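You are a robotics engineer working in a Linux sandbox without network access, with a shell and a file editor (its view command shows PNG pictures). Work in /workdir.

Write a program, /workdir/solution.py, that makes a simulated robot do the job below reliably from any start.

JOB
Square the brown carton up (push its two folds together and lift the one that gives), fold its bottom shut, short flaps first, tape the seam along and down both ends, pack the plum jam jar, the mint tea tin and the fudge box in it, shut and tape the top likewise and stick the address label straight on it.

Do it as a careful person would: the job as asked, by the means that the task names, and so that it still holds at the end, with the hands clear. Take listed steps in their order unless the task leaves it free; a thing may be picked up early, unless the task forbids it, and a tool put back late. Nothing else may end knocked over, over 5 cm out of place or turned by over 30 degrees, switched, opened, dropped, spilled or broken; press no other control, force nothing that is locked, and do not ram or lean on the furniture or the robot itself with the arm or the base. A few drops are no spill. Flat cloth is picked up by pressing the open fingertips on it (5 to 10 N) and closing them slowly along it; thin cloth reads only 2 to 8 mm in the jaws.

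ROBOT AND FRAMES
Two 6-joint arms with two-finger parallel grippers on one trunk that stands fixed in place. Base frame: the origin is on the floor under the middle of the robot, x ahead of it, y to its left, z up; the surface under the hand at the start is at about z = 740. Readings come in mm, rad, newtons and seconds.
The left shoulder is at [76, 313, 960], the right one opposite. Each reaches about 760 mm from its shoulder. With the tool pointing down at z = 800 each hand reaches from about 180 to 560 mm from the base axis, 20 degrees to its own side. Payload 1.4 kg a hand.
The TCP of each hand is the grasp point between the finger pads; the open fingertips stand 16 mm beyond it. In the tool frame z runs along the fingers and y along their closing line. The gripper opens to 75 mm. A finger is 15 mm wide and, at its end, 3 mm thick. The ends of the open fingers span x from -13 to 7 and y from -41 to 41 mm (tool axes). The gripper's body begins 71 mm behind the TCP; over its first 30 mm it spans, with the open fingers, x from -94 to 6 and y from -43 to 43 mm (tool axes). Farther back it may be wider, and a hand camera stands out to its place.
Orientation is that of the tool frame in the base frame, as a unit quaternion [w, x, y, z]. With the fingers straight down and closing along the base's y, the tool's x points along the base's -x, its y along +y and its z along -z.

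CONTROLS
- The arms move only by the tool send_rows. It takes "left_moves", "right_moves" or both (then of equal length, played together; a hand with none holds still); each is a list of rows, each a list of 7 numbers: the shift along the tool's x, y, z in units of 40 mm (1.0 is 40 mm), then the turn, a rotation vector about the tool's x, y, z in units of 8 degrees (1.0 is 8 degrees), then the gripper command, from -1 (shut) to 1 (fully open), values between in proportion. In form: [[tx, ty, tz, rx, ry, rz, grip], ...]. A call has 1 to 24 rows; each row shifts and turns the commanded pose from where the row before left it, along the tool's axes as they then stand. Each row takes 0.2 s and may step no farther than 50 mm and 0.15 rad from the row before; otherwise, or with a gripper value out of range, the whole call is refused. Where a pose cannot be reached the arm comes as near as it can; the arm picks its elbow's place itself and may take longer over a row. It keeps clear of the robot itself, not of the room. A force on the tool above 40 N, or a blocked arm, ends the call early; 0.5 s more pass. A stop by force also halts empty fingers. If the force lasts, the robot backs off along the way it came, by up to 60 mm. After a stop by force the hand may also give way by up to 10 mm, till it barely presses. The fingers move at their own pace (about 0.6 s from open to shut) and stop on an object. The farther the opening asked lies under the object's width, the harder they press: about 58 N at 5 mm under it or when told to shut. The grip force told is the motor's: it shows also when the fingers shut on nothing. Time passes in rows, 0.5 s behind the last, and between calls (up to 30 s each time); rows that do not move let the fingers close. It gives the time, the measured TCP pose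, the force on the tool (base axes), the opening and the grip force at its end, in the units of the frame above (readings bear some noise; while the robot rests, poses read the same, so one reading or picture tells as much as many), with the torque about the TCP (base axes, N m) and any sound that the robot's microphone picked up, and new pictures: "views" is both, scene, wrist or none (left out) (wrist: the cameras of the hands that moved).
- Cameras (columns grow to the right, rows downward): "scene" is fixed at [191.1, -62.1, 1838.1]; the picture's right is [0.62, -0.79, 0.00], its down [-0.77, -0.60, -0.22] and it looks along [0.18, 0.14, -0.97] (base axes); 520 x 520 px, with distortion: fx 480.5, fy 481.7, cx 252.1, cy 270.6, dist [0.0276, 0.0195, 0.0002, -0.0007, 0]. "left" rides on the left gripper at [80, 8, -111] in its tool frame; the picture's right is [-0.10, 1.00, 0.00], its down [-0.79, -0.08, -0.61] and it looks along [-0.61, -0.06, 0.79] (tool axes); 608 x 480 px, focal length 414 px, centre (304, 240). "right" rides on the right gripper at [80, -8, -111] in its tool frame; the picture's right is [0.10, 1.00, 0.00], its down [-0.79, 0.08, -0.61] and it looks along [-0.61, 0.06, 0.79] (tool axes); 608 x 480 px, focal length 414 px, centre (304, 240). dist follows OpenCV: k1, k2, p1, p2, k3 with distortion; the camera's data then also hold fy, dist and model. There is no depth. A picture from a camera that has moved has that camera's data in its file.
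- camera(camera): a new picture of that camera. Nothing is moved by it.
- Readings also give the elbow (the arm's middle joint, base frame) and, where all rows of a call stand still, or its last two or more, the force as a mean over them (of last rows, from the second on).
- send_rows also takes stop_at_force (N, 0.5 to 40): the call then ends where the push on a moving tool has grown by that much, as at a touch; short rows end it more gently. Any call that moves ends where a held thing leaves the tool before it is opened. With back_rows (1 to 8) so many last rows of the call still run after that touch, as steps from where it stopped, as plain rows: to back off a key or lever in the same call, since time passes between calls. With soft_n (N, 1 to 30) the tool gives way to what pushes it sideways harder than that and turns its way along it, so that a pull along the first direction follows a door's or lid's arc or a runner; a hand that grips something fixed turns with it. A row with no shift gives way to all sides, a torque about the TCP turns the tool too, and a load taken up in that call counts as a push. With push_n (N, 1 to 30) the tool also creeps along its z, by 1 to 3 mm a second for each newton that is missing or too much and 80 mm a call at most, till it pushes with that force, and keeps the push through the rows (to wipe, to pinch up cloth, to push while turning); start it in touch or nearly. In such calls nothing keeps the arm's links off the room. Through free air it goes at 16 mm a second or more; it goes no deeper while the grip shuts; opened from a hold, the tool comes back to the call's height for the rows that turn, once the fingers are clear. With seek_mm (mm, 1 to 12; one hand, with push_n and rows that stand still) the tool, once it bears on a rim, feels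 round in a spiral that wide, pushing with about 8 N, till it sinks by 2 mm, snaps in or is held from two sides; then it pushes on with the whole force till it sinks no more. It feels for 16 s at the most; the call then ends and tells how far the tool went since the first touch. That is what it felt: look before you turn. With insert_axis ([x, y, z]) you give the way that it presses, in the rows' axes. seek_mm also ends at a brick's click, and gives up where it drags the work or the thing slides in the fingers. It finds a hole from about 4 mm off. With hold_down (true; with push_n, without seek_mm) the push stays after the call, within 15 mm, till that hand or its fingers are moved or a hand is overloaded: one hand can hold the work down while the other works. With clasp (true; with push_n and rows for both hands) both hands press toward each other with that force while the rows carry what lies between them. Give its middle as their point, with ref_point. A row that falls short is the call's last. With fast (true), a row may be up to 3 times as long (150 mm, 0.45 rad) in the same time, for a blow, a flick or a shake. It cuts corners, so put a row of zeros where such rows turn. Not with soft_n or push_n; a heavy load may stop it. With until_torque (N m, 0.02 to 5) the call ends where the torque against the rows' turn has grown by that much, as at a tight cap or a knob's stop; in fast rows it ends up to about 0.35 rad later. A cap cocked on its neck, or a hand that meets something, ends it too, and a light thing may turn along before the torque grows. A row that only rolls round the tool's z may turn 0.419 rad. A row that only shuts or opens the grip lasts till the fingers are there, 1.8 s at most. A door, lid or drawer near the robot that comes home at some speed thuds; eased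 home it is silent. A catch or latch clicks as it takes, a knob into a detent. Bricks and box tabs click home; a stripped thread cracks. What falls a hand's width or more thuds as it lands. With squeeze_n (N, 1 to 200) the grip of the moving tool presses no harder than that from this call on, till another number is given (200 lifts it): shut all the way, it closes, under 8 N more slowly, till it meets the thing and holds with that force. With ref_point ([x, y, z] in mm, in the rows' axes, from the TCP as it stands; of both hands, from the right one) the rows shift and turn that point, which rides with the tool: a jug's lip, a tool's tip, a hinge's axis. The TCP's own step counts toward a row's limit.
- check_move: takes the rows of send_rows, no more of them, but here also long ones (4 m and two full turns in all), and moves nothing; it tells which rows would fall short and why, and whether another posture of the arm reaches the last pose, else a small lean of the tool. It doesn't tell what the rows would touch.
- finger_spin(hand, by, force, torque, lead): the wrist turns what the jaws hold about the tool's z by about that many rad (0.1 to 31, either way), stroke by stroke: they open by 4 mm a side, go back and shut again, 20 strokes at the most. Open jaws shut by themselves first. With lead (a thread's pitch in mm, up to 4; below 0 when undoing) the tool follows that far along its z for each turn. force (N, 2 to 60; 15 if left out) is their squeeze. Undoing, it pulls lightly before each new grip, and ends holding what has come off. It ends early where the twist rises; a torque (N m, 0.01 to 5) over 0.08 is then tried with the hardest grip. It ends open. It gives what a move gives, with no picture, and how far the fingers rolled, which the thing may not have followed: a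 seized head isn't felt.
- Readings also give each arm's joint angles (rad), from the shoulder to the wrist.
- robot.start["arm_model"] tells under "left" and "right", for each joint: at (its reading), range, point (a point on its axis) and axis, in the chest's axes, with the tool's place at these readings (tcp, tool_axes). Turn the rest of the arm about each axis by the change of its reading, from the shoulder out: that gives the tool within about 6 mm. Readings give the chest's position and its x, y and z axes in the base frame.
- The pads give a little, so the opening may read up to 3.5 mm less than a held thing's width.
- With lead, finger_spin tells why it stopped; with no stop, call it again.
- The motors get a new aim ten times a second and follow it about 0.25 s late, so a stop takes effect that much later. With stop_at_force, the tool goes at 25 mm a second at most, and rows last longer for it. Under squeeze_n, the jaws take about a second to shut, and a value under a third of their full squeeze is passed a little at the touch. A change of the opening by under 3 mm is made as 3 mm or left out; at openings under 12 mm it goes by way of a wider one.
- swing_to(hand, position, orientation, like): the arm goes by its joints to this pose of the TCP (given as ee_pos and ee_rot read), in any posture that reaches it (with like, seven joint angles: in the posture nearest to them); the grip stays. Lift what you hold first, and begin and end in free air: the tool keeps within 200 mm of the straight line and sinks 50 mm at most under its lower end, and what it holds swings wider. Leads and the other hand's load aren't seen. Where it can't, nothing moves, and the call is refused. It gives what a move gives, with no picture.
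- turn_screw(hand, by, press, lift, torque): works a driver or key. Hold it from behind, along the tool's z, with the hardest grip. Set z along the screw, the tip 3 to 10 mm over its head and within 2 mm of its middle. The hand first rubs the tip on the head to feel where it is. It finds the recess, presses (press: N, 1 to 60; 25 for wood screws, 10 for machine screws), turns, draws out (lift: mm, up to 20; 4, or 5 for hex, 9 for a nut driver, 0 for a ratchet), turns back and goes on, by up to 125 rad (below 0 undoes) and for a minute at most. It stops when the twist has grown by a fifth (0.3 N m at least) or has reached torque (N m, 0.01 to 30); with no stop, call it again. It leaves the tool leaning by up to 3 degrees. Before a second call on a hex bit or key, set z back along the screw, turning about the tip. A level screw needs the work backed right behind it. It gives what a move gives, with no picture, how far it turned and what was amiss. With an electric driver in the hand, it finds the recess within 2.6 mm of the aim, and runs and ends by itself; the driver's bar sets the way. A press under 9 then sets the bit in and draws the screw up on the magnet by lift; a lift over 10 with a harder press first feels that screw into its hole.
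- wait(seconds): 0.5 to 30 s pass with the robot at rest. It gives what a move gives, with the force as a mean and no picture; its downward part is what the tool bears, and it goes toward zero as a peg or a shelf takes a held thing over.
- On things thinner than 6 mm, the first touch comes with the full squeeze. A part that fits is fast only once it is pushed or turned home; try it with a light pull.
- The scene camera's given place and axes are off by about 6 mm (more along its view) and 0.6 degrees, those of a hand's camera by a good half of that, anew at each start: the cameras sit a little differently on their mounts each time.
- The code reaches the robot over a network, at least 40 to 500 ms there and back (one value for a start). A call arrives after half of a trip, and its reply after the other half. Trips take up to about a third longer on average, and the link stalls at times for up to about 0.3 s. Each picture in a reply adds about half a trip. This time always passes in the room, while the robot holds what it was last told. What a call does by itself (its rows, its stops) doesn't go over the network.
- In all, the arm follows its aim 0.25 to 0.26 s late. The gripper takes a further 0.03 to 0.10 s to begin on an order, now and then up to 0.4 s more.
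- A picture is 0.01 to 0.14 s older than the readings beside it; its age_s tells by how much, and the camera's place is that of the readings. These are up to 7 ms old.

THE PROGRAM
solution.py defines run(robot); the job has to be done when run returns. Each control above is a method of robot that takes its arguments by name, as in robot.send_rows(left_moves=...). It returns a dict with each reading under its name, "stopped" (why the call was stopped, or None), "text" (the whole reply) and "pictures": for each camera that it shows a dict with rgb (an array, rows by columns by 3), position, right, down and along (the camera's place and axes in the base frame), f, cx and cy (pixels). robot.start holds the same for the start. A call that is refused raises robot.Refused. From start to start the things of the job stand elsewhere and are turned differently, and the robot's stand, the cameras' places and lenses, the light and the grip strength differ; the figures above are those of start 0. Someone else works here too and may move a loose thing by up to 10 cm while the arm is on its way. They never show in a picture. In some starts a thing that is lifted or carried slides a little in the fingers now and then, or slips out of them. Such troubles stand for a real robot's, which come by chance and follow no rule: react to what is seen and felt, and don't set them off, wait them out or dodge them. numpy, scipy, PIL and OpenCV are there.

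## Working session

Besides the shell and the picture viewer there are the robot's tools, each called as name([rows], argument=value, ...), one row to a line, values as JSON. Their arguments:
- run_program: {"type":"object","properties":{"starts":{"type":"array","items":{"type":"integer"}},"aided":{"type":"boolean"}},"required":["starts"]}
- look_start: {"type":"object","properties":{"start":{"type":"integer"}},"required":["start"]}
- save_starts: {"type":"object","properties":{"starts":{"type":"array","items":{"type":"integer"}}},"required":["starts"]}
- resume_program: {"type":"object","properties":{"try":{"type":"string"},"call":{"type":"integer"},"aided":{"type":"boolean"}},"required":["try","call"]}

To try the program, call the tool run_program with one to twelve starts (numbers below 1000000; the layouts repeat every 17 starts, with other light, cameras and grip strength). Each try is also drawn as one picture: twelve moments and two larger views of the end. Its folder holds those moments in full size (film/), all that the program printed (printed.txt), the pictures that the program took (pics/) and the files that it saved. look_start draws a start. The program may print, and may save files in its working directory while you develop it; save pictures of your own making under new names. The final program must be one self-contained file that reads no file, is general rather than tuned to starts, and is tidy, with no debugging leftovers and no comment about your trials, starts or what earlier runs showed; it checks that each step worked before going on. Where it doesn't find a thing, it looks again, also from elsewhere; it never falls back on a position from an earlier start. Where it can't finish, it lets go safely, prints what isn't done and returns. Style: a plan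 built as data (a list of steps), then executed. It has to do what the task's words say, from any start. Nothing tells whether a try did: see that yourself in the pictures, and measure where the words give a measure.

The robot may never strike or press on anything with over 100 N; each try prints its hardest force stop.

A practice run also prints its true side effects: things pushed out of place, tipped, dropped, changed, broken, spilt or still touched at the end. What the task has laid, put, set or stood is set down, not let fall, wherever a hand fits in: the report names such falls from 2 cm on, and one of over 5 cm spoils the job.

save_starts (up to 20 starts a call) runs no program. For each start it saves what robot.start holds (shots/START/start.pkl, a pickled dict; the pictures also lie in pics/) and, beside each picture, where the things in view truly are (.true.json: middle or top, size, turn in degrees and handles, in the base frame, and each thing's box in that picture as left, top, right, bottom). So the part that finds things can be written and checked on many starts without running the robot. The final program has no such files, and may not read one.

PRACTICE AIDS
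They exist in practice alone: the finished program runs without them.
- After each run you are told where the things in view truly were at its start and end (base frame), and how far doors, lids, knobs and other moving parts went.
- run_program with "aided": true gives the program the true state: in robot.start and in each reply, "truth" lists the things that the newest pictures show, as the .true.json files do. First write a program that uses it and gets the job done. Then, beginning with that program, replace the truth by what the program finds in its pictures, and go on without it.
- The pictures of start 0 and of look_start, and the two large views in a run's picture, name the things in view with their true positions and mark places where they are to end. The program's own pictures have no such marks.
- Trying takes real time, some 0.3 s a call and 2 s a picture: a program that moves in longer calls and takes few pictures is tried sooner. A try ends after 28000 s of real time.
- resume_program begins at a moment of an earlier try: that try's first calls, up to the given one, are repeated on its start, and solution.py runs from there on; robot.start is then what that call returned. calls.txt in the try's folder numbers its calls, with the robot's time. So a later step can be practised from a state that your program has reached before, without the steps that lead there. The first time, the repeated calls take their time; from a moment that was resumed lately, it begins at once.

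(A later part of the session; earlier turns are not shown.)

```bash
cd /workdir && cat src/job.py
```

```text
# ---------------------------------------------------------------- the job

class Job(Body):
    """The robot, and what it has seen of the things and done with them."""

    def __init__(self, robot):
        super().__init__(robot)
        self.places, self.kinds, self.dropped, self.taping_places = {}, dict(KINDS), set(), {}
        self.goods = {goods.name: goods for goods in goods_to_pack()}
        self.points = self.carton = self.seen = self.seen_at = self.gun_home = self.tray_home = self.label = self.label_hold = self.trouble = self.left = None
        self.gun_in_hand, self.strip_laid = GUN_AS_TAKEN, False

    def level(self, name, place):
        """The height that a thing stands at: the tray's floor or the table."""
        if name in self.goods and "tray" in self.places:
            return TABLE + 4 * np.all(abs(apply(inv(self.frame("tray")), vec(*place[:2], 0))[:2]) < (95, 80))
        return TABLE

    def frame(self, name):
        return flat(*self.places[name], self.level(name, self.places[name])) @ self.kinds[name].rest

    def put(self, name, place):
        self.places[name] = place
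        F = self.frame(name)
        if name == "table":
            self.table = np.float32(apply(F, TABLE_OUTLINE)[:, :2])
        else:
            self.things[name] = [Balls(placed(lying_gun(place), GUN_BALLS))] if name == "gun" else KINDS[name].shapes(F)
        if name == "feeder":
            self.things["label"] = [Box(F @ pose(LABEL_OUTLINE.mean(0)), (*LABEL, 8))]

    def lose(self, arm):
        """What has slipped from a hand is taken to lie under it till it is seen."""
        if arm.holds in self.goods or arm.holds == "gun":
            self.dropped.add(arm.holds)
            self.put(arm.holds, vec(*arm.tip[:2], self.places[arm.holds][2]))
        arm.unload()

    def aside(self):
        """How the places of work shift and turn where the table does not reach across the robot's middle."""
        shifts = np.outer(np.arange(0, 221, 10), (-0.1, -1, -0.11))
        return shifts[np.argmax(np.minimum(self.on_table(shifts + (470, 20, 0)), 150))]

    def expect(self, carton):
        self.carton, self.things["carton"] = carton, carton.shapes()

    def back_off(self, hand):
        """Withdraw a hand from whatever it has come near to."""
        arm = self.arms[hand]
        if not arm.holds and self.room(hand, arm.q, arm.width) < 15:
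            ways = unit(np.array([Z, -arm.pose[:3, 2], Z - arm.pose[:3, 2]]))
            q = ik(hand, shifted(arm.pose, ways[:, None] * vec(15, 30, 45)[:, None]))
            room = self.room(hand, q, arm.width).sum(1) - 999 * (margin(q).min(1) < 0)
            self.move(step=10, **{hand: shifted(arm.pose, 45 * ways[room.argmax()])})


def places_near(job, wish, *ranges):
    return nearest(grid(*ranges).T, wish, (1, 1, 2.5)) + job.aside()


def work_zone(job):
    return lying(vec(450, 30, -10) + job.aside(), 2).shapes() + shut(vec(480, 20, -15) + job.aside(), True).shapes()


def tray_is_clear(job):
    return tray_room(job, job.places["tray"], work_zone(job)) > 20


def clear_tray_away(job):
    """A tray that stands where the carton is worked on is drawn aside, to where the goods can still be reached."""
    def plan(place):
        plan_dragging(job, place)
        load = tray_load(job, place)
        job.worth += min(tray_room(job, place, zone), tray_room(job, place, job.shapes(("table", *load))), 80) / 20
        with imagining(job, load):
            for goods in job.goods.values():
                F = job.frame(goods.name)
                job.best_of(lambda hand: plan_moving(job, hand, goods, F, shifted(F, 90 * Z)), zip(HANDS), 1)

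    if not tray_is_clear(job):
        find(job, "tray")
        zone = work_zone(job)
        job.tray_home = job.places["tray"] if job.tray_home is None else job.tray_home
        places = job.places["tray"] + grid(range(-100, 221, 20), range(-300, 301, 25), (-30, 0, 30)).T
        places = sorted(places, key=lambda place: min(norm((place - arm_base(hand))[:2]) for hand in HANDS))
        drag_tray(job, job.best_place((place for place in places if tray_room(job, place, zone) > 45), plan, 20))


def tray_is_home(job):
    return job.tray_home is None or np.all(gap(flat(*job.tray_home), flat(*job.places["tray"])) < vec(25, 12)) or \
        np.all(gap(flat(*job.tray_home), flat(*job.places["tray"] + (0, 0, 180))) < vec(25, 12))


def tray_can_go_home(job):
    return tray_is_home(job) or can(plan_dragging, job, job.tray_home)


def make_way_for_tray(job):
    def lets_tray_by(place):
        carton = shut(place, True)
        with imagining(job, {}, carton):
            return (can(job.need_room, carton.shapes(), 20) and tray_room(job, job.tray_home, carton.shapes()) > 25
                    and can(plan_dragging, job, job.tray_home))

    if not tray_can_go_home(job):
        here = vec(*job.carton.T[:2, 3], wrap(bearing(job.carton.T[:, 0]), 180))
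        places = nearest(here + grid(range(-160, 41, 20), range(-160, 161, 20), range(-45, 46, 15)).T, here, (1, 1, 2))
        shift_carton(job, filter(lets_tray_by, places))


def put_tray_back(job):
    if not tray_is_home(job):
        drag_tray(job, job.tray_home)
        find(job, "tray")


def plan_squaring(job, place, drifts=((10, 5, 0), (2, 14, -2))):
    """All that is done to the lying carton; it creeps a little meanwhile."""
    if job.carton.shear < LOOSE:
        plan_loosening(job, lying(place, 2))
    plan_pushing(job, lying(place + (6, 0, 0), 12))
    for drift in drifts:
        plan_setting(job, lying(place + drift, 50))
    plan_standing_up(job, lying(place + (4, 8, -5), 92), (place[0], 50, -10) + job.aside())


def lies_well(job):
    return can(plan_squaring, job, job.carton.base(), [(6, 6, 0), (0, 6, -1)])


def spare(job, plan, *args):
    """How much reach and room a plan has to spare; 0 is plenty."""
    job.worth = 0
    return job.worth if can(plan, job, *args) else -np.inf


def lying_places(job):
    places = places_near(job, (440, 45, -12), range(365, 501, 15), range(-40, 185, 11), range(-36, 21, 8))
    return (place for place in places if can(job.need_room, lying(place, 2).shapes() + lying(place, FULLY_BENT).shapes(), 4))


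def draw_carton_near(job):
    def plan(place):
        plan_squaring(job, place)
        plan_slide(job, job.carton, place)

    here = spare(job, plan_squaring, job.carton.base())
    if here < -7:
        place = job.best_place(lying_places(job), plan, 16)
        if spare(job, plan_squaring, place) > here + 1.5:
            slide(job, place)


def make_loose(job):
    if job.carton.shear < LOOSE:
        loosen(job)


def make_square(job):
    """A half open carton that has crept out of its place is first drawn back by its flap."""
    def plan(place):
        plan_setting(job, lying(place, shear))
        plan_standing_up(job, lying(place, 92), (place[0], 50, -10) + job.aside())
        return plan_swinging(job, job.carton, lying_pose(place, shear), 0)

    shear = job.carton.shear
    if not can(plan_setting, job, job.carton):
        place = job.best_place(lying_places(job), plan, 6)
        carry_by_flap(job, *plan(place), lying(place, shear))
        see_carton(job)
    set_square(job)


def shut(place, below):
    return Carton(upright(place, below), 90, [48, 90, 48, 90] + [90 * below] * 4)


def taping_places(job, below):
    """Where the carton is best taped, standing on its open flaps or on its bottom; a good place has good ones round it."""
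    if below not in job.taping_places:
        axes = range(395, 546, 15), range(-30, 96, 25), range(-32, 1, 6)
        places = grid(*axes).T + job.aside()
        cartons = [shut(place, below) for place in places]
        worths = np.maximum([spare(job, plan_gun_run, c) if can(need_footing, job, c) else -5 for c in cartons], -5)
        around = uniform_filter(worths.reshape([len(axis) for axis in axes]), 3, mode="nearest").ravel() - worths
        hopes = worths + around / 2 - norm((places - job.aside() - (470, 20, -15)) / (400, 150, 25))
        first = np.argsort(-hopes)[:16]
        worths = around[first] / 2 + [spare(job, plan_taping, cartons[k]) if worths[k] > -5 else -np.inf for k in first]
        job.taping_places[below] = places[first[np.argsort(-worths)]][:np.isfinite(worths).sum()]
    return job.taping_places[below]


def stand_carton_up(job):
    places = [*taping_places(job, False)[:6], *places_near(job, (430, 40, -10), range(390, 481, 30), range(10, 101, 30), (-20, 0, 20))]
    place = job.best_place(places, lambda place: plan_standing_up(job, job.carton, place), 3)
    carry_by_flap(job, *plan_standing_up(job, job.carton, place), Carton(upright(place), job.carton.shear))


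def bring_to_gun(job):
    places, here = taping_places(job, job.carton.taped), spare(job, plan_taping, job.carton)
    if here < -2 and len(places) and spare(job, plan_taping, shut(places[0], job.carton.taped)) > here + 1:
        shift_carton(job, places)


def packing_places(job):
    def plan(job, place):
        carton = Carton(upright(place, True), 90, [0] * 4 + [90] * 4)
        job.need_room(carton.shapes(), 15)
        for goods in job.goods.values():
            job.best_of(lambda hand, grasp: plan_put_in(job, hand, goods, carton, grasp), itertools.product(HANDS, goods.grasps), 1)

    places = [*taping_places(job, True)[:6], *places_near(job, (450, 30, -15), range(410, 491, 20), (10, 30, 50), (-20, -10))]
    return list(itertools.islice((place for place in places if can(plan, job, place)), 8))


def make_way(job):
    if job.carton.flaps[[0, 2]].max() > 4.5:
        spread_long_flaps(job)


def fold_short_flap(job, k):
    if not can(fold_flap, job, k):
        see_carton(job)
        spread_long_flaps(job)
        see_carton(job)
        fold_flap(job, k)


def fold_second_long_flap(job):
    k, held = sorted((0, 2), key=lambda k: job.carton.flaps[k])
    if can(plan_long_flap, job, job.carton, held, [k]):
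        fold_long_flap(job, held, [k])
    else:
        fold_flap(job, k)


def tape(job):
    """After a pass that fails the gun is laid down, to be grasped anew."""
    job.strip_laid = False
    try:
        if not job.holder("gun"):
            take_gun(job)
        tape_seam(job)
    except Failed:
        if job.holder("gun"):
            attempt(job, "lay the tape gun down", put_gun_down)
        raise


def stick_label(job):
    if not job.holder("label"):
        peel_label(job)
    lay_label(job)
    press_label(job)


def clear_hands(job):
    for hand in HANDS * 3:
        if not can(job.park, hand):
            can(job.back_off, hand)


Step = collections.namedtuple("Step", "what do look done", defaults=(None, None))
TRIES = 7


def closing(end):
    """The steps that shut and tape the end of the carton that is up."""
    return [
        Step(f"fold the {end}'s near short flap", lambda job: fold_short_flap(job, 3), see_carton, lambda job: job.carton.flaps[3] > 35),
        Step(f"crease the {end}'s near short flap", lambda job: crease_flap(job, 3), see_carton, lambda job: job.carton.flaps[3] > 72),
        Step(f"fold the {end}'s far short flap", lambda job: fold_short_flap(job, 1), see_carton, lambda job: job.carton.flaps[1] > 35),
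        Step(f"fold the {end}'s first long flap", lambda job: fold_long_flap(job, 1, (0, 2)), see_carton,
             lambda job: job.carton.flaps[[0, 2]].max() > 35 and job.carton.flaps[1] > 72),
        Step(f"fold the {end}'s second long flap", fold_second_long_flap, see_carton, lambda job: job.carton.flaps[[0, 2]].min() > 35),
        Step(f"bring the {end} within the tape gun's reach", bring_to_gun, see_carton, lambda job: can(plan_taping, job, job.carton)),
        Step(f"tape the {end}", tape, see_tape, lambda job: job.strip_laid),
        Step("lay the tape gun down", put_gun_down, None, lambda job: not job.holder("gun")),
    ]


PLAN = [
    Step("look round", survey),
    Step("find the things", find_things),
    Step("make room for the work", clear_tray_away, lambda job: job.tray_home is None or find(job, "tray"), tray_is_clear),
    Step("draw the flat carton within reach", draw_carton_near, see_carton, lies_well),
    Step("lift the fold that gives", make_loose, see_carton, lambda job: job.carton.shear > 35 or job.carton.shear >= LOOSE and lies_well(job)),
    Step("push the folds together", push_folds, see_carton, lambda job: job.carton.shear > 35),
    Step("set the carton square", make_square, see_carton, lambda job: job.carton.shear > 76),
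    Step("stand the carton bottom up", stand_carton_up, see_carton, lambda job: job.carton.T[2, 2] > 0.9),
    *closing("bottom"),
    Step("turn the carton on its end", lambda job: turn_on_end(job, packing_places(job)), see_carton,
         lambda job: job.carton.T[2, 2] < 0.5 or job.carton.taped),
    Step("turn the carton open end up", lambda job: turn_open_end_up(job, packing_places(job)), see_carton, lambda job: job.carton.taped),
    Step("spread flaps that lean in", make_way, see_carton, lambda job: True),
    *[Step(f"pack the {name}", lambda job, name=name: pack(job, name), see_carton, lambda job, name=name: job.goods[name].packed)
      for name in (FUDGE, JAR, TIN)],
    *closing("top"),
    Step("put the tape gun back", put_gun_back, lambda job: find(job, "gun"), gun_is_home),
    Step("stick the label on", stick_label),
    Step("make way for the tray", make_way_for_tray, see_carton, tray_can_go_home),
    Step("put the tray back", put_tray_back, None, tray_is_home),
    Step("take the hands away", clear_hands, see_carton),
]


def attempt(job, what, action):
    """Gives what went wrong, if anything did."""
    try:
        action(job)
    except (Failed, job.robot.Refused, ValueError) as error:
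        print(f"trouble as I {what}: {error}")
        for hand in HANDS:
            with contextlib.suppress(Failed, job.robot.Refused):
                job.back_off(hand)
        return str(error)
    return None


def works(job, step):
    """Try a step and look at the outcome; one with no check has worked when nothing went wrong in it."""
    job.trouble = attempt(job, step.what, step.do)
    if step.look and all(attempt(job, "look at the work", step.look) for _ in range(2)):
        raise Failed("I cannot see how the work stands")
    return step.done(job) if step.done else not job.trouble


def carry_out(job, steps):
    """Do each step till it is seen to have worked; where a failure has undone the steps before, go back to them."""
    n, failures = 0, collections.Counter()
    while n < len(steps):
        job.left = steps[n:]
        if works(job, steps[n]):
            n += 1
            continue
        failures[n] += 1
        if failures[n] == TRIES:
            raise Failed(job.trouble or "it did not work")
        while n and steps[n - 1].done and not steps[n - 1].done(job):
            n -= 1


def leave_off(job):
    """Set down what the hands hold and take them away."""
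    for hand in HANDS:
        held = job.arms[hand].holds
        if held in job.goods:
            attempt(job, "set the goods back", lambda job: set_back(job, hand, job.goods[held]))
        elif held:
            attempt(job, f"put the {held} down", put_gun_down if held == "gun" else lay_label)
    if job.gun_home is not None and not job.holder("gun") and not gun_is_home(job):
        attempt(job, "put the tape gun back", put_gun_back)
    attempt(job, "take the hands away", clear_hands)


def run(robot):
    job = Job(robot)
    try:
        carry_out(job, PLAN)
        print("The carton is packed, taped and labelled.")
    except Failed as error:
        leave_off(job)
        print(f"I could not {job.left[0].what}: {error}. Not done: {'; '.join(step.what for step in job.left)}.")
```

```bash
cd /workdir && cat src/tray.py
```

```text
# ---------------------------------------------------------------- the tray

RIM_OPENING = 22.0


def tray_load(job, place):
    """The places that the tray and the goods in it would have with the tray at a place."""
    names = ["tray"] + [name for name, goods in job.goods.items() if not goods.packed and job.level(name, job.places[name]) > TABLE]
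    frames = {name: flat(*place) @ inv(flat(*job.places["tray"])) @ flat(*job.places[name]) for name in names}
    return {name: vec(*F[:2, 3], bearing(F[:, 0])) for name, F in frames.items()}


@contextlib.contextmanager
def imagining(job, places, carton=None):
    """Plan for a while as though things stood at other places."""
    before = dict(job.places), dict(job.things), job.carton
    try:
        for name, place in places.items():
            job.put(name, place)
        job.expect(carton or job.carton)
        yield
    finally:
        job.places, job.things, job.carton = before


def tray_room(job, place, shapes):
    rim = apply(flat(*place, TABLE + 8), along_segments(KINDS["tray"].edges[None] * (1, 1, 0), 25)[0][0])
    return clearance(np.c_[rim, np.zeros(len(rim))], shapes, 200.0)


def plan_dragging(job, goal):
    """A hand and its way as it pinches the tray's rim and draws the tray to the goal."""
    start, stages, loads = job.places["tray"], [], []
    job.need_table(*apply(flat(*goal), KINDS["tray"].edges[:, 0]))
    for share in (0, 0, 0.2, 0.4, 0.6, 0.8, 1, 1):
        places = tray_load(job, start + share * wrap(goal - start, vec(9e3, 9e3, 180)))
        if share and tray_room(job, places["tray"], job.shapes(("table", *places))) < 10:
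            raise Failed("no room for the tray")
        stages.append(flat(*places.pop("tray"), TABLE + 4))
        loads.append([shape for name, place in places.items() for shape in KINDS[name].shapes(flat(*place, TABLE + 4))])
    side, along, lean, roll = grid(range(0, 360, 90), range(-60, 61, 20), range(-40, 41, 10), (0, 180))
    grasps = turned(rz(side)) @ touch_at(np.c_[np.where(side % 180, 83, 98), along, 0 * along], Z, down(90, lean, roll))
    paths = shifted(np.array(stages) @ grasps[:, None], np.outer((60, 0, 0, 0, 0, 0, 0, 60), Z))
    cost, but = abs(lean) / 30 + abs(along) / 100, ("arm", "table", "tray", *places)
    return job.best_of(lambda hand: (hand, job.best(hand, paths, RIM_OPENING, cost, avoid=loads, but=but)), zip(HANDS))


def drag_tray(job, goal):
    hand, _ = plan_dragging(job, goal)
    job.park(OTHER[hand])
    path = approach(job, hand, "tray", RIM_OPENING, lambda: plan_dragging(job, goal)[1])
    landed = job.feel_down(**{hand: path[1]})[hand]
    rise = (landed - path[1])[2, 3]
    if rise > 5:
        job.move(step=10, **{hand: path[0]})
        raise Failed("the fingers came down on the tray's rim")
    path, places = shifted(path, (rise + 1) * Z), tray_load(job, goal)
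    job.move(step=4, hold=1, **{hand: path[1]})
    job.grasp(hand, 0.7, 9, "rim", path[0], 30)
    job.move(step=8, turn=2, hold=1, **{hand: [*loaded(hand, path[2:-1], len(places) / 2 * unit((path[-1] - path[0])[:3, 3])), path[-2]]})
    for name, place in places.items():
        job.put(name, place)
    job.release(hand, RIM_OPENING, path[-1])
```

```bash
cd /workdir && cat src/kin.py src/body.py src/arm.py
```

```text
import collections
import contextlib
import itertools
import re

import cv2
import numpy as np
from scipy.ndimage import uniform_filter
from scipy.spatial.distance import cdist
from scipy.spatial.transform import Rotation

# ---------------------------------------------------------------- geometry (mm, degrees)

X, Y, Z = np.eye(3)
HANDS = ("left", "right")
OTHER = {"left": "right", "right": "left"}
FINGERS_DOWN = np.diag([-1.0, 1.0, -1.0])


class Failed(Exception):
    """A step could not be done."""


class Blocked(Failed):
    """No free way was found; nothing has moved."""


class Astray(Failed):
    """The arm has not come to where it was sent."""


def can(plan, *args):
    with contextlib.suppress(Failed):
        plan(*args)
        return True
    return False


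def vec(*a):
    return np.array(a, float)


def norm(v):
    return np.linalg.norm(v, axis=-1)


def unit(v):
    v = np.asarray(v, float)
    return v / norm(v)[..., None]


def sin(deg):
    return np.sin(np.radians(deg))


def cos(deg):
    return np.cos(np.radians(deg))


def bearing(v):
    return np.degrees(np.arctan2(v[1], v[0]))


def wrap(deg, period=360.0):
    return (deg + period / 2) % period - period / 2


def about(k, rad):
    """Rotation matrices about the k-th axis."""
    c, s = np.cos(rad), np.sin(rad)
    i, j = (k + 1) % 3, (k + 2) % 3
    R = np.zeros(np.shape(rad) + (3, 3))
    R[..., k, k] = 1
    R[..., i, i] = R[..., j, j] = c
    R[..., i, j], R[..., j, i] = -s, s
    return R


def rx(deg):
    return about(0, np.radians(deg))


def ry(deg):
    return about(1, np.radians(deg))


def rz(deg):
    return about(2, np.radians(deg))


def rotvec(R):
    return np.degrees(Rotation.from_matrix(R).as_rotvec())


def from_rotvec(deg):
    return Rotation.from_rotvec(np.radians(deg)).as_matrix()


def pose(p=(0, 0, 0), R=np.eye(3)):
    p = np.asarray(p, float)
    T = np.zeros(np.broadcast_shapes(p.shape[:-1], R.shape[:-2]) + (4, 4))
    T[..., :3, :3], T[..., :3, 3], T[..., 3, 3] = R, p, 1
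    return T


def flat(x, y, yaw=0.0, z=0.0):
    return pose(np.stack(np.broadcast_arrays(x, y, z), -1), rz(yaw))


def inv(T):
    return np.linalg.inv(T)


def apply(T, p):
    return np.asarray(p, float) @ T[:3, :3].T + T[:3, 3]


def shifted(T, d):
    return pose(T[..., :3, 3] + d, T[..., :3, :3])


def blend(A, B, s):
    return pose(A[:3, 3] * (1 - s) + B[:3, 3] * s,
                A[:3, :3] @ from_rotvec(s * rotvec(A[:3, :3].T @ B[:3, :3])))


def gap(A, B):
    """Distance and angle between two poses."""
    return norm(A[:3, 3] - B[:3, 3]), norm(rotvec(A[:3, :3].T @ B[:3, :3]))


def turned(R):
    return pose((0, 0, 0), R)


def axes_zx(z, x):
    z = unit(z)
    x = unit(x - z * np.sum(x * z, -1, keepdims=True))
    return np.stack([x, np.cross(z, x), z], -1)


def down(yaw=0.0, lean=0.0, roll=0.0):
    """Fingers down; lean swings the tips towards yaw, roll turns the hand about its fingers."""
    return rz(yaw) @ ry(-np.asarray(lean)) @ rz(roll) @ FINGERS_DOWN


def grid(*values):
    """All combinations of the values, one array for each."""
    if min(map(len, values)) == 0:
        raise Failed("no way to do it is left")
    return np.array(list(itertools.product(*values)), float).T


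def nearest(options, wish, scale=1.0):
    return options[np.argsort(norm((options - wish) * scale), kind="stable")]


# ---------------------------------------------------------------- arm model (joints in rad)

SIDE = {"left": -1.0, "right": 1.0}
LOW = vec(-2.583, -1.536, 0.035, -1.536, 0.035, -2.059)
HIGH = vec(3.019, 2.059, 3.054, 1.536, 3.107, 2.059)
STIFFNESS = vec(80, 80, 80, 10, 10, 10)
UPPER, FORE, FORE_UP, WRIST, REACH, CRANK = 264.0, 245.0, 60.0, 74.0, 166.3, 44.0
TOOL_AT_ZERO = np.column_stack([-Z, Y, X])
BASE_SHIFT = {hand: np.zeros(3) for hand in HANDS}  # set by the calibration


def arm_base(hand):
    return vec(60.0, -300.0 * SIDE[hand], 960.0) + BASE_SHIFT[hand]


def chain(hand, q):
    """Tool pose, a point on each joint's axis, and each axis."""
    s, q = SIDE[hand], np.moveaxis(q, -1, 0)
    R1 = about(2, s * q[0])
    shoulder = arm_base(hand) + R1 @ (20.0 * X)
    elbow = shoulder + R1 @ about(1, q[1]) @ (UPPER * Z)
    pitch = q[1] + q[2] - np.pi / 2
    wrist = elbow + R1 @ about(1, pitch) @ vec(FORE, 0, FORE_UP)
    R4 = R1 @ about(1, pitch + q[3])
    centre = wrist + R4 @ (WRIST * X)
    R = R4 @ about(2, -s * (q[4] - np.pi / 2)) @ about(0, s * q[5]) @ TOOL_AT_ZERO
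    across = R1[..., 1]
    points = np.stack([0 * centre + arm_base(hand), shoulder, elbow, wrist, centre, centre], -2)
    axes = np.stack([s * R1[..., 2], across, across, across, -s * R4[..., 2], s * R[..., 2]], -2)
    return pose(centre + R @ vec(CRANK, 0, REACH), R), points, axes


def fk(hand, q):
    return chain(hand, q)[0]


def ik(hand, T):
    """Joint angles of the elbow-up posture; beyond reach the elbow comes out straight."""
    s, R = SIDE[hand], T[..., :3, :3]
    w = T[..., :3, 3] - R @ vec(CRANK, 0, REACH) - arm_base(hand)
    a = np.arctan2(w[..., 1], w[..., 0])
    M = about(2, -a) @ R @ TOOL_AT_ZERO.T
    pitch = np.arctan2(-M[..., 2, 0], M[..., 0, 0])
    pitch = pitch + 2 * np.pi * (pitch < -np.pi / 2)
    r = norm(w[..., :2]) - 20.0 - WRIST * np.cos(pitch)
    h = w[..., 2] + WRIST * np.sin(pitch)
    d, fore = np.hypot(r, h), np.hypot(FORE, FORE_UP)
    q2 = np.arctan2(r, h) - np.arccos(np.clip((UPPER**2 + d * d - fore**2) / (2 * UPPER * d), -1, 1))
    q3 = np.arccos(np.clip((d * d - UPPER**2 - fore**2) / (2 * UPPER * fore), -1, 1)) + np.arctan2(FORE_UP, FORE)
    return np.stack([s * a, q2, q3, pitch - q2 - q3 + np.pi / 2,
                     np.pi / 2 - s * np.arcsin(np.clip(M[..., 1, 0], -1, 1)),
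                     s * np.arctan2(-M[..., 1, 2], M[..., 1, 1])], -1)


def margin(q):
    """How far the joints stand inside their ranges and the arm's stretch."""
    return np.minimum(np.minimum(q - LOW, HIGH - q).min(-1), q[..., 2] - 0.45)


def torques(hand, q, force, point):
    _, p, a = chain(hand, q)
    lever = (np.asarray(point)[..., None, :] - p) / 1000.0
    return np.sum(a * np.cross(lever, np.asarray(force)[..., None, :]), -1)


def give(hand, T, direction):
    """By how many mm the fingertips yield to a newton."""
    return 1000 * np.sum(torques(hand, ik(hand, T), direction, T[..., :3, 3]) ** 2 / STIFFNESS, -1)


def loaded(hand, T, force, point=(-3.0, 0.0, 16.0)):
    """The aim with which the soft arm stands at T while it exerts force at a point of the tool."""
    q = ik(hand, T)
    return fk(hand, q + torques(hand, q, force, T[..., :3, :3] @ point + T[..., :3, 3]) / STIFFNESS)

# ---------------------------------------------------------------- shapes and clearance

TABLE = 740.0
OPEN = 75.0
TIP = vec(-3.0, 0.0, 16.0)
TOE = vec(5.0, 0.0, 15.0)  # the corner of the fingers' ends on the camera's side
FINGERTIP = np.array([  # x, y beyond the pad, z, radius
    [-10, 1.5, 13, 3], [4, 1.5, 13, 3], [-15, 3, 4, 4], [-6, 3, 4, 4], [3, 3, 4, 4]], float)
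FINGER = np.array([
    [-22, 5, -7, 6], [-11, 5, -7, 6], [1, 5, -7, 6], [-33, 8, -21, 8], [-17, 8, -21, 8], [-1, 8, -21, 8],
    [-50, 10, -37, 10], [-27, 10, -37, 10], [-3, 10, -37, 10], [-86, 12, -54, 13], [-60, 12, -54, 13],
    [-33, 12, -54, 13], [-6, 12, -54, 13], [3, 20, -54, 5], [3, 15, -38, 4]], float)
PALM = np.array([[x, y, -72, 15] for x in (-83, -46, -9) for y in (-31, 0, 31)]
                + [[x, y, -62, 6] for x in (-90, 2) for y in (-39, 39)] + [[-84, 0, -94, 16], [-44, 0, -105, 31], [-44, 0, -135, 31], [-44, 0, -168, 31]]
                + [[x, 0, -118, 7] for x in (0, 20, 40, 60)] + [[85, 0, -116, 18]], float)
N_TIP, N_FINGER = 2 * len(FINGERTIP), 2 * (len(FINGERTIP) + len(FINGER))
LINK_RADII = vec(38, 36, 30, 36, 36, 32, 32, 34, 38, 42, 48, 40, 40, 50, 50)
NOTHING = np.zeros((0, 4))


YAW, LEAN, TWIST = grid(range(-180, 180, 15), range(0, 91, 10), range(-180, 180, 20))
YAW, LEAN, TWIST = (a[(LEAN > 0) | (YAW == 0)] for a in (YAW, LEAN, TWIST))
ATTITUDES = down(YAW, LEAN, TWIST - YAW)


def tip_at(p, R):
    """The tool pose that puts the middle of the fingers' ends at p."""
    return pose(np.asarray(p, float) - R @ TIP, R)


def overhang(normal, R):
    """How far the corners of the shut fingers' ends stand out against a surface's normal."""
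    return np.sum(np.abs(np.sum(R * normal[..., None], -2)) * vec(9, 3, 0), -1, keepdims=True)


def touch_at(p, normal, R):
    """The tool pose in which the shut fingers' ends just touch a surface at p."""
    return tip_at(p + normal * overhang(normal, R), R)


def toes(p, towards, slant, lean, side):
    """Poses with the toe at p, the fingers' flat slanting towards a direction, and the fingers leaning across it."""
    R = axes_zx(towards * sin(slant)[:, None] - Z * cos(slant)[:, None], side[:, None] * np.cross(Z, towards)) @ ry(-lean)
    return pose(p - R @ TOE, R)


def hand_balls(opening):
    jaws = [(part + vec(0, opening / 2, 0, 0)) * vec(1, s, 1, 1) for part in (FINGERTIP, FINGER) for s in (1, -1)]
    return np.vstack(jaws + [PALM])


def placed(T, balls):
    p = balls[:, :3] @ np.swapaxes(T[..., :3, :3], -1, -2) + T[..., None, :3, 3]
    return np.concatenate([p, np.broadcast_to(balls[:, 3:], p.shape[:-1] + (1,))], -1)


def body(hand, q, opening, load=NOTHING):
    """Spheres round the fingertips, the fingers, the hand, the arm and the load, in this order."""
    T, p, a = chain(hand, q)
    p, a = np.moveaxis(p, -2, 0), np.moveaxis(a, -2, 0)
    ahead = -SIDE[hand] * a[4]
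    pts = [p[4] + ahead * 50, p[4] + ahead * 72, (p[3] + p[4]) / 2, p[3] + a[3] * 15, p[3] - a[3] * 15]
    pts += [p[3] + (p[2] - p[3]) * s for s in (0.15, 0.32, 0.5, 0.7, 0.85, 1.0)]
    pts += [p[2] + (p[1] - p[2]) * s for s in (0.3, 0.6, 1.0)] + [p[0] - 40 * Z]
    pts = np.stack(pts, -2)
    links = np.concatenate([pts, np.broadcast_to(LINK_RADII[:, None], pts.shape[:-1] + (1,))], -1)
    return np.concatenate([placed(T, hand_balls(opening)), links, placed(T, load)], -2)


def bulky(balls):
    """The robot keeps its arms' links farther from each other than they need to be."""
    return balls + np.interp(balls[..., 3:], (20, 30, 38, 42), (4, 10, 12, 28)) * vec(0, 0, 0, 1)


class Box:
    def __init__(self, T, size):
        self.T, self.half = T, np.asarray(size, float) / 2

    def bounds(self):
        return self.T[:3, 3] + np.outer((-1, 1), np.abs(self.T[:3, :3]) @ self.half)

    def beyond(self, points):
        return np.abs(self.T[:3, :3].T @ (points - self.T[:3, 3:])) - self.half[:, None]

    def distances(self, balls):
        """The gap to each ball; here the balls stand in columns."""
        d = self.beyond(balls[:3])
        return np.sqrt(np.sum(np.maximum(d, 0) ** 2, 0)) + np.minimum(d.max(0), 0) - balls[3]

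    def crossings(self, start, d):
        return np.sort([(-self.half - start) / d, (self.half - start) / d], 0)

    def hides(self, points, eye):
        d = (eye - points) @ self.T[:3, :3] + 1e-9
        near, far = self.crossings(apply(inv(self.T), points), d)
        return np.maximum(near.max(-1), 3 / norm(d)) < np.minimum(far.min(-1), 1)


class Cylinder(Box):
    def beyond(self, points):
        x, y, z = self.T[:3, :3].T @ (points - self.T[:3, 3:])
        return np.array([np.hypot(x, y), np.abs(z)]) - self.half[1:, None]

    def crossings(self, start, d):
        p, v = start[:, :2], d[:, :2]
        middle = -np.sum(p * v, 1) / np.sum(v * v, 1)
        width = np.sqrt(np.maximum((self.half[0] - 1) ** 2 - norm(p + middle[:, None] * v) ** 2, 0)) / norm(v)
        return np.stack([(middle - width, middle + width), super().crossings(start, d)[..., 2]], -1)


class Balls:
    def __init__(self, balls):
        self.balls = balls

    def bounds(self):
        return np.min(self.balls[:, :3] - self.balls[:, 3:], 0), np.max(self.balls[:, :3] + self.balls[:, 3:], 0)

    def distances(self, balls):
        gaps = cdist(self.balls[:, :3], balls[:3].T)
        gaps -= self.balls[:, 3:]
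        return gaps.min(0) - balls[3]

    def hides(self, points, eye):
        d, centres = unit(points - eye), self.balls[:, :3] - eye
        depth = np.clip(d @ centres.T, 0, norm(points - eye)[:, None] - 3)
        return (norm(centres - depth[..., None] * d[:, None]) < self.balls[:, 3]).any(-1)


class Mount(Box):
    """A part that carries the arms; their thick roots do not count against it."""

    def distances(self, balls):
        return super().distances(balls) + 500 * (balls[3] >= 40)


def standing(T, size, foot=TABLE):
    """A box that stands where T does."""
    return Box(pose((T[0, 3], T[1, 3], foot + size[2] / 2), T[:3, :3]), size)


def clearance(balls, shapes, far=50.0):
    """The least gap between each set of balls and the shapes, where it is under far."""
    columns = np.ascontiguousarray(balls.reshape(-1, 4).T)
    lows, highs = columns[:3] - columns[3] - far, columns[:3] + columns[3] + far
    lowest, highest, gaps = lows.min(1), highs.max(1), np.full(columns.shape[1], far)
    for shape in shapes:
        low, high = shape.bounds()
        if np.all(lowest < high) and np.all(highest > low):
            near = np.flatnonzero(np.all((lows < high[:, None]) & (highs > low[:, None]), 0))
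            gaps[near] = np.minimum(gaps[near], shape.distances(columns[:, near]))
    return gaps.reshape(balls.shape[:-1]).min(-1)


LATTICE = grid(np.linspace(-1, 1, 7), (-1, 1), np.linspace(-1, 1, 4)).T
CHEST = Mount(pose((50, 0, 834)), (224, 864, 66))
TRUNK = [CHEST, Box(pose((-35, 0, 1200)), (40, 40, 800)), *(Mount(pose((65, y, 935)), (110, 110, 150)) for y in (-300, 300))]
TABLETOP = Box(pose((500, 0, TABLE - 100)), (3000, 3000, 200))


# ---------------------------------------------------------------- paths

def between(a, b, step=0.04):
    return np.linspace(a, b, int(np.abs(b - a).max() / step) + 2)


def find_path(start, goal, room, rng):
    """Joint waypoints from start to goal; room tells for postures how much clearance they have to spare."""
    ends = np.minimum(room(np.array([start, goal])), 0) - 1.5

    def free(a, b):
        q = between(a, b)
        allowed = [slack * np.clip(1.5 - np.abs(q - end).max(1) / 0.25, 0, 1) for end, slack in zip((start, goal), ends)]
        return np.all(room(q) >= np.minimum(*allowed))

    trees = [[(start, None)], [(goal, None)]]
    path = [start, goal] if free(start, goal) else None
    for n in range(2500):
        if path:
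            break
        grown, far = trees[n % 2], trees[1 - n % 2]
        aim = start + (goal - start) * rng.random() + rng.normal(0, 0.25 + n / 1500, 6) - vec(0, 0.2, 0.1, 0, 0, 0)
        near = min(grown, key=lambda node: norm(node[0] - aim))
        aim = near[0] + (aim - near[0]) * min(1, rng.uniform(0.15, 0.9) / norm(aim - near[0]))
        aim = np.clip(aim, np.maximum(LOW, vec(-9, -9, 0.5, -9, -9, -9)) + 0.12, HIGH - 0.12)
        if not free(near[0], aim):
            continue
        grown.append((aim, near))
        meet = min(far, key=lambda node: norm(node[0] - aim))
        if free(aim, meet[0]):
            halves = [[], []]
< truncated lines 423-524 >
...e played."""
        (self.command, self.aim), self.unsure = self.trail[row - 1], True


class Body:
    """Both arms, the cameras, and what is known to stand in the way."""

    def __init__(self, robot):
        self.robot = robot
        self.arms = {h: Arm(h, robot.start) for h in HANDS}
        self.things = {"table": [TABLETOP]}
        self.rng = np.random.default_rng(0)
        self.worth, self.moves, self.sounds = 0.0, 0, []
        self.tints, self.scene_error = {}, np.eye(4)

    def call(self, name, **args):
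        reply = getattr(self.robot, name)(**args)
        self.moves += name != "camera"
        self.sounds += re.findall(r"\w+", reply.get("heard") or "")
        if "left_joint angles" in reply:
            for arm in self.arms.values():
                arm.read(reply)
        return reply

    def shapes(self, but=()):
        return TRUNK + [s for name, parts in self.things.items() if name not in but for s in parts]

    def move(self, step=25.0, turn=6.0, hold=0, opening=None, ramp=False, squeeze=None, **paths):
        """Lead one hand or both straight through their poses; with ramp the opening changes in step with them."""
        paths = {h: np.reshape(p, (-1, 4, 4)) for h, p in paths.items()}
        aims = {h: [self.arms[h].aim] for h in paths}
        for k in range(len(next(iter(paths.values())))):
            n = int(max(np.max(gap(aims[h][-1], paths[h][k]) / vec(step, turn)) for h in paths) - 1e-3) + 1
            for h in paths:
                aims[h] += [blend(aims[h][-1], paths[h][k], i / n) for i in range(1, n + 1)]
        openings = {}
        for h in paths:
            shares = np.minimum(np.arange(1, len(aims[h]) + hold) / (len(aims[h]) - 1 if ramp else 1), 1)
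            openings[h] = self.arms[h].opening + shares * (0 if opening is None else opening - self.arms[h].opening)
            aims[h] = aims[h][1:] + aims[h][-1:] * hold
            if margin(ik(h, np.array(aims[h]))).min() < -0.1:
                raise Failed(f"the {h} arm cannot reach")
        extra = {"squeeze_n": squeeze} if squeeze else {}
        done = 0
        while done < len(aims[h]):
            rows = {h + "_moves": self.arms[h].rows(aims[h][done:done + ROWS_PER_CALL], openings[h][done:].tolist()) for h in paths}
            reply, played = self.call("send_rows", **rows, **extra), ROWS_PER_CALL
            short = re.search(r"out of reach.*row (\d+)", reply["text"])
            if short and not reply["stopped"]:
                for h in paths:
                    self.arms[h].fall_short(int(short[1]))
                if any(np.max(gap(self.arms[h].aim, aims[h][-1])) > 1 for h in paths):
                    raise Astray("the arm fell short of its way")
            if reply["stopped"]:
                for h in paths:
                    self.arms[h].halt()
                slipped = re.search(r"row (\d+).*left the tool", reply["stopped"])
                if not slipped:
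                    raise Failed(reply["stopped"])
                for arm in (self.arms[h] for h in paths if self.arms[h].holds):
                    what = arm.holds
                    self.lose(arm)
                    raise Failed(f"the {what} slipped out of the fingers")
                played = int(slipped[1])
            done += played

    def grasp(self, hand, narrowest, widest, what, away, squeeze=200):
        """Shut the hand on a thing of a known width; having missed it, open and go away."""
        arm, opening = self.arms[hand], self.arms[hand].opening
        if not (can(self.grip, hand, 0, squeeze) and narrowest < arm.width < widest):
            self.release(hand, opening, away)
            raise Failed(f"the fingers missed the {what}")
        arm.holds = what
        self.things.pop(what, None)

    def holder(self, what):
        return next((hand for hand in HANDS if self.arms[hand].holds == what), None)

    def grip(self, hand, opening, squeeze=200):
        arm, before = self.arms[hand], np.inf
        self.move(opening=opening, squeeze=squeeze, hold=1, **{hand: arm.aim})
        while squeeze < 200 and arm.width < before - 1:
            before = arm.width
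            self.call("wait", seconds=0.5)
        return arm.width

    def release(self, hand, opening, *away):
        """Open the hand and withdraw it. Opening under load shifts the command, so it is set anew afterwards."""
        arm = self.arms[hand]
        arm.unload()
        self.move(hold=1, **{hand: arm.aim})
        self.grip(hand, opening)
        self.move(step=20, **{hand: away})
        self.swing(hand, ik(hand, arm.aim))

    def ease(self, **goals):
        """In free air, go in stages, each of which makes up for what the one before fell short."""
        starts = {h: self.arms[h].aim for h in goals}
        for share in (0.45, 0.75, 1):
            self.move(step=10, hold=1, **{h: blend(starts[h], T, share) for h, T in goals.items()})
            for h in goals:
                self.arms[h].learn(0.7)

    def swing(self, hand, q):
        """Go by the joints, which also makes the command exactly known."""
        arm = self.arms[hand]
        order = np.clip(q - arm.offset, LOW + 0.05, HIGH - 0.05)
        T = fk(hand, order)
        self.call("swing_to", hand=hand, position=(T[:3, 3] - BASE_SHIFT[hand]).tolist(),
                  like=np.insert(order, 2, 0).tolist(),
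                  orientation=np.roll(Rotation.from_matrix(T[:3, :3]).as_quat(), 1).tolist())
        arm.command, arm.aim, arm.unsure = T, fk(hand, order + arm.offset), False

    def room(self, hand, q, opening, but=(), touching=(), holding=(), load=None, other=None, near=(), avoid=()):
        """The clearance of postures from the things, the other arm and the shapes to avoid.

        The fingers may be holding some things, and their tips touching some things and the shapes in near.
        """
        balls = body(hand, q, opening, self.arms[hand].load if load is None else load)
        shapes = [*self.shapes((*but, *touching, *holding)), *avoid]
        arms = [] if "arm" in but else [Balls(bulky(self.arms[OTHER[hand]].balls() if other is None else other))]
        lean = balls[..., N_TIP:, :].copy()
        lean[..., :N_FINGER - N_TIP, 3] -= 9
        return np.min([clearance(balls, shapes), clearance(bulky(balls), arms), self.own_room(hand, q, opening),
                       clearance(lean, [*near, *(s for n in touching for s in self.things[n])]),
                       clearance(balls[..., N_FINGER:, :], [s for n in holding for s in self.things[n]])], 0)

    def own_room(self, hand, q, opening):
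        """The robot keeps off its chest by its own readings, and with a margin."""
        return clearance(body(hand, q - self.arms[hand].offset, opening) - np.r_[BASE_SHIFT[hand], 0], [CHEST], 60) - 10

    def travel(self, hand, T, opening=None, but=()):
        """Go to a pose by a free way, and by another from wherever the arm has strayed to."""
        for _ in range(2):
            with contextlib.suppress(Astray):
                return self.follow(hand, T, opening, but)
        return self.follow(hand, T, opening, but)

    def follow(self, hand, T, opening, but):
        """Go slowly where the way is narrow; the fingers move once they are clear."""
        def room(q):
            return np.min([self.room(hand, q, w, but) for w in {arm.width, arm.width if opening is None else opening}], 0)

        arm = self.arms[hand]
        path = find_path(ik(hand, arm.aim), ik(hand, T), lambda q: room(q) - 18, self.rng)
        q = np.vstack([between(a, b, 0.015)[1:] for a, b in zip(path, path[1:])])
        poses, rooms, kept = fk(hand, q), room(q), [0]
        for k in range(1, len(q) - 1):
            if np.max(gap(poses[kept[-1]], poses[k + 1]) / vec(6, 1)) > np.clip(rooms[k] / 5, 2.5, 6.5):
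                kept.append(k)
        cramped = 0 if opening in (None, arm.opening) else np.argmax(rooms[kept] > 15)
        if cramped:
            self.move(step=42, turn=7, **{hand: poses[kept[1:cramped + 1]]})
        self.move(step=42, turn=7, hold=1, opening=opening, **{hand: [*poses[kept[cramped + 1:]], T]})
        if np.abs(arm.q - ik(hand, T)).max() > 0.15:
            arm.halt()
            raise Astray("the arm has strayed from its way")
        if not arm.unsure:
            arm.learn(0.6)
        elif self.room(hand, arm.q, arm.width) > 15:
            self.swing(hand, ik(hand, T))

    def look(self, camera):
        """A picture of a hand's camera or of the scene's, placed where the camera truly is."""
        view = View(self.call("camera", camera=camera)["pictures"][camera])
        view.tint = self.tints.get(camera)
        if camera in HANDS:
            arm = self.arms[camera]
            view.hand, view.reading = camera, arm.reading
            view.held = inv(shifted(fk(camera, arm.reading), -BASE_SHIFT[camera])) @ view.T
            view.T = arm.pose @ view.held @ arm.mount
            view.mask_jaws(arm.width)
        else:
            view.T = self.scene_error @ view.T
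        view.mask_box(CHEST)
        for hand in set(HANDS) - {camera}:
            view.mask_balls(body(hand, self.arms[hand].q, self.arms[hand].width))
        return view

    def choose(self, hand, paths, opening, cost=0.0, want=15.0, also=(), avoid=(), others=(), push=None, **how):
        """Of the paths (options by poses) the one that the arm does with most to spare, and its worth.

        The worth is 0 less the cost where there is plenty of reach and room, and under -5 where either is lacking.
        For each pose, also may list shapes that only the fingertips are to touch, avoid those that nothing is to,
        and others where the other arm is then.
        The aims that make the hand push with a force have to keep off the robot itself, too.
        """
        q = ik(hand, paths)
        reach = margin(q - self.arms[hand].offset).min(-1)
        hope = np.minimum(reach, 0.3) / 0.3 - 1 - cost - 10 * (reach < 0.09)
        order, best = np.argsort(-hope), (None, -5.01)
        for part in np.array_split(order, len(order) // 250 + 1):
            worth = hope[part]
            for k in np.argsort(np.arange(q.shape[1])[::-1] % 3, kind="stable"):
                part, worth = part[worth > best[1]], worth[worth > best[1]]
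                if len(part):
                    then = {name: values[k] for name, values in dict(near=also, avoid=avoid, other=others).items() if values}
                    room = self.room(hand, q[part, k], opening, **how, **then)
                    worth = np.minimum(worth, hope[part] + 2 * np.minimum(room, want) / want - 2 - 5 * (room < 0))
            if len(part) and push is not None:
                aims = ik(hand, loaded(hand, paths[part], push))
                worth -= 6 * ((self.own_room(hand, aims, opening) < 0) | (margin(aims) < 0)).any(1)
            if len(part):
                best = max(best, (part[worth.argmax()], worth.max()), key=lambda option: option[1])
        return best

    def best(self, hand, paths, *args, **how):
        k, worth = self.choose(hand, paths, *args, **how) if len(paths) else (None, -9)
        if worth < -5:
            raise Failed(f"no room or reach for the {hand} hand")
        self.worth += worth
        return paths[k]

    def best_of(self, plan, options, enough=None):
        """Of the plans that can be made for the options (or of the first so many), the one with most to spare."""
        before, rated = self.worth, []
        for option in options:
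            self.worth = before
            with contextlib.suppress(Failed):
                made = plan(*option)
                rated.append((self.worth, made))
            if len(rated) == enough:
                break
        if not rated:
            raise Failed("no room or reach for the hands")
        self.worth, made = max(rated, key=lambda option: option[0])
        return made

    def best_place(self, places, plan, enough=12):
        return self.best_of(lambda *place: (plan(vec(*place)), vec(*place)), places, enough)[1]

    def feel_down(self, **poses):
        """Set the fingertips down from above their poses; gives the poses at the height where they landed."""
        self.ease(**{h: shifted(T, 8 * Z) for h, T in poses.items()})
        self.move(step=4, hold=1, **{h: [T, loaded(h, shifted(T, -2 * Z), -2.5 * Z, TOE)] for h, T in poses.items()})
        return {h: shifted(T, Z * (apply(self.arms[h].pose, TOE) - apply(T, TOE))) for h, T in poses.items()}

    def look_at(self, hand, target, distance, yaw=None, dip=55.0, roll=0.0, but=()):
        """A picture of the target from about that far, looking along yaw and down by dip."""
        opening = self.arms[hand].opening if self.arms[hand].holds else OPEN
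        if yaw is None:
            yaw = bearing(target - arm_base(hand))
        far, turn, tilt, twist = grid((0.85, 1, 1.2), range(-60, 61, 15), range(-24, 25, 12), range(-60, 61, 30))
        R = down(yaw + turn, 90 - dip - tilt, roll + twist) @ ry(SIGHT_ANGLE)
        sight = down(yaw + turn, 90 - dip - tilt)[:, :, 2]
        eye = target - sight * (distance * far)[:, None]
        poses = pose(eye - R @ CAMERA_PLACE, R)
        line = np.linspace(eye, target, 8, axis=1)[:, :-1]
        hidden = clearance(np.insert(line, 3, 50, -1), [Balls(self.arms[OTHER[hand]].balls())]) < 0
        cost = np.abs(turn) / 90 + np.abs(tilt) / 50 + np.abs(twist) / 100 + 2 * np.abs(far - 1) + 2 * hidden
        T, = self.best(hand, poses[:, None], opening, cost, want=35, but=but)
        self.travel(hand, T, opening, but)
        return self.look(hand)

    def park(self, hand):
        """Take a hand out of the way, to where its camera still sees the work."""
        if np.abs(self.arms[hand].q - PARKED).max() > 0.06 or self.arms[hand].opening:
            self.travel(hand, fk(hand, PARKED), 0)

    def reach(self, poses, opening):
        """Bring both hands to their poses, first the one whose way is free."""
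        openings = opening if isinstance(opening, dict) else dict.fromkeys(poses, opening)
        try:
            for hand, T in poses.items():
                self.travel(hand, T, openings[hand])
        except Blocked:
            self.park(list(poses)[-1])
            for hand, T in poses.items():
                self.travel(hand, T, openings[hand])

    def need_room(self, boxes, spare, weight=1.0):
        points = np.vstack([apply(b.T, LATTICE * b.half) for b in boxes])
        room = clearance(np.c_[points, np.zeros(len(points))], self.shapes(("table", "carton")))
        if room < spare:
            raise Failed("no room for the carton")
        self.worth += weight * (min(room, 40) / 40 - 1)

    def on_table(self, points):
        """How far inside the table's edge the points lie."""
        return np.array([cv2.pointPolygonTest(self.table, (p[0], p[1]), True) for p in points])

    def need_table(self, *points):
        if self.on_table(points).min() < 12:
            raise Failed("too near the table's edge")
```

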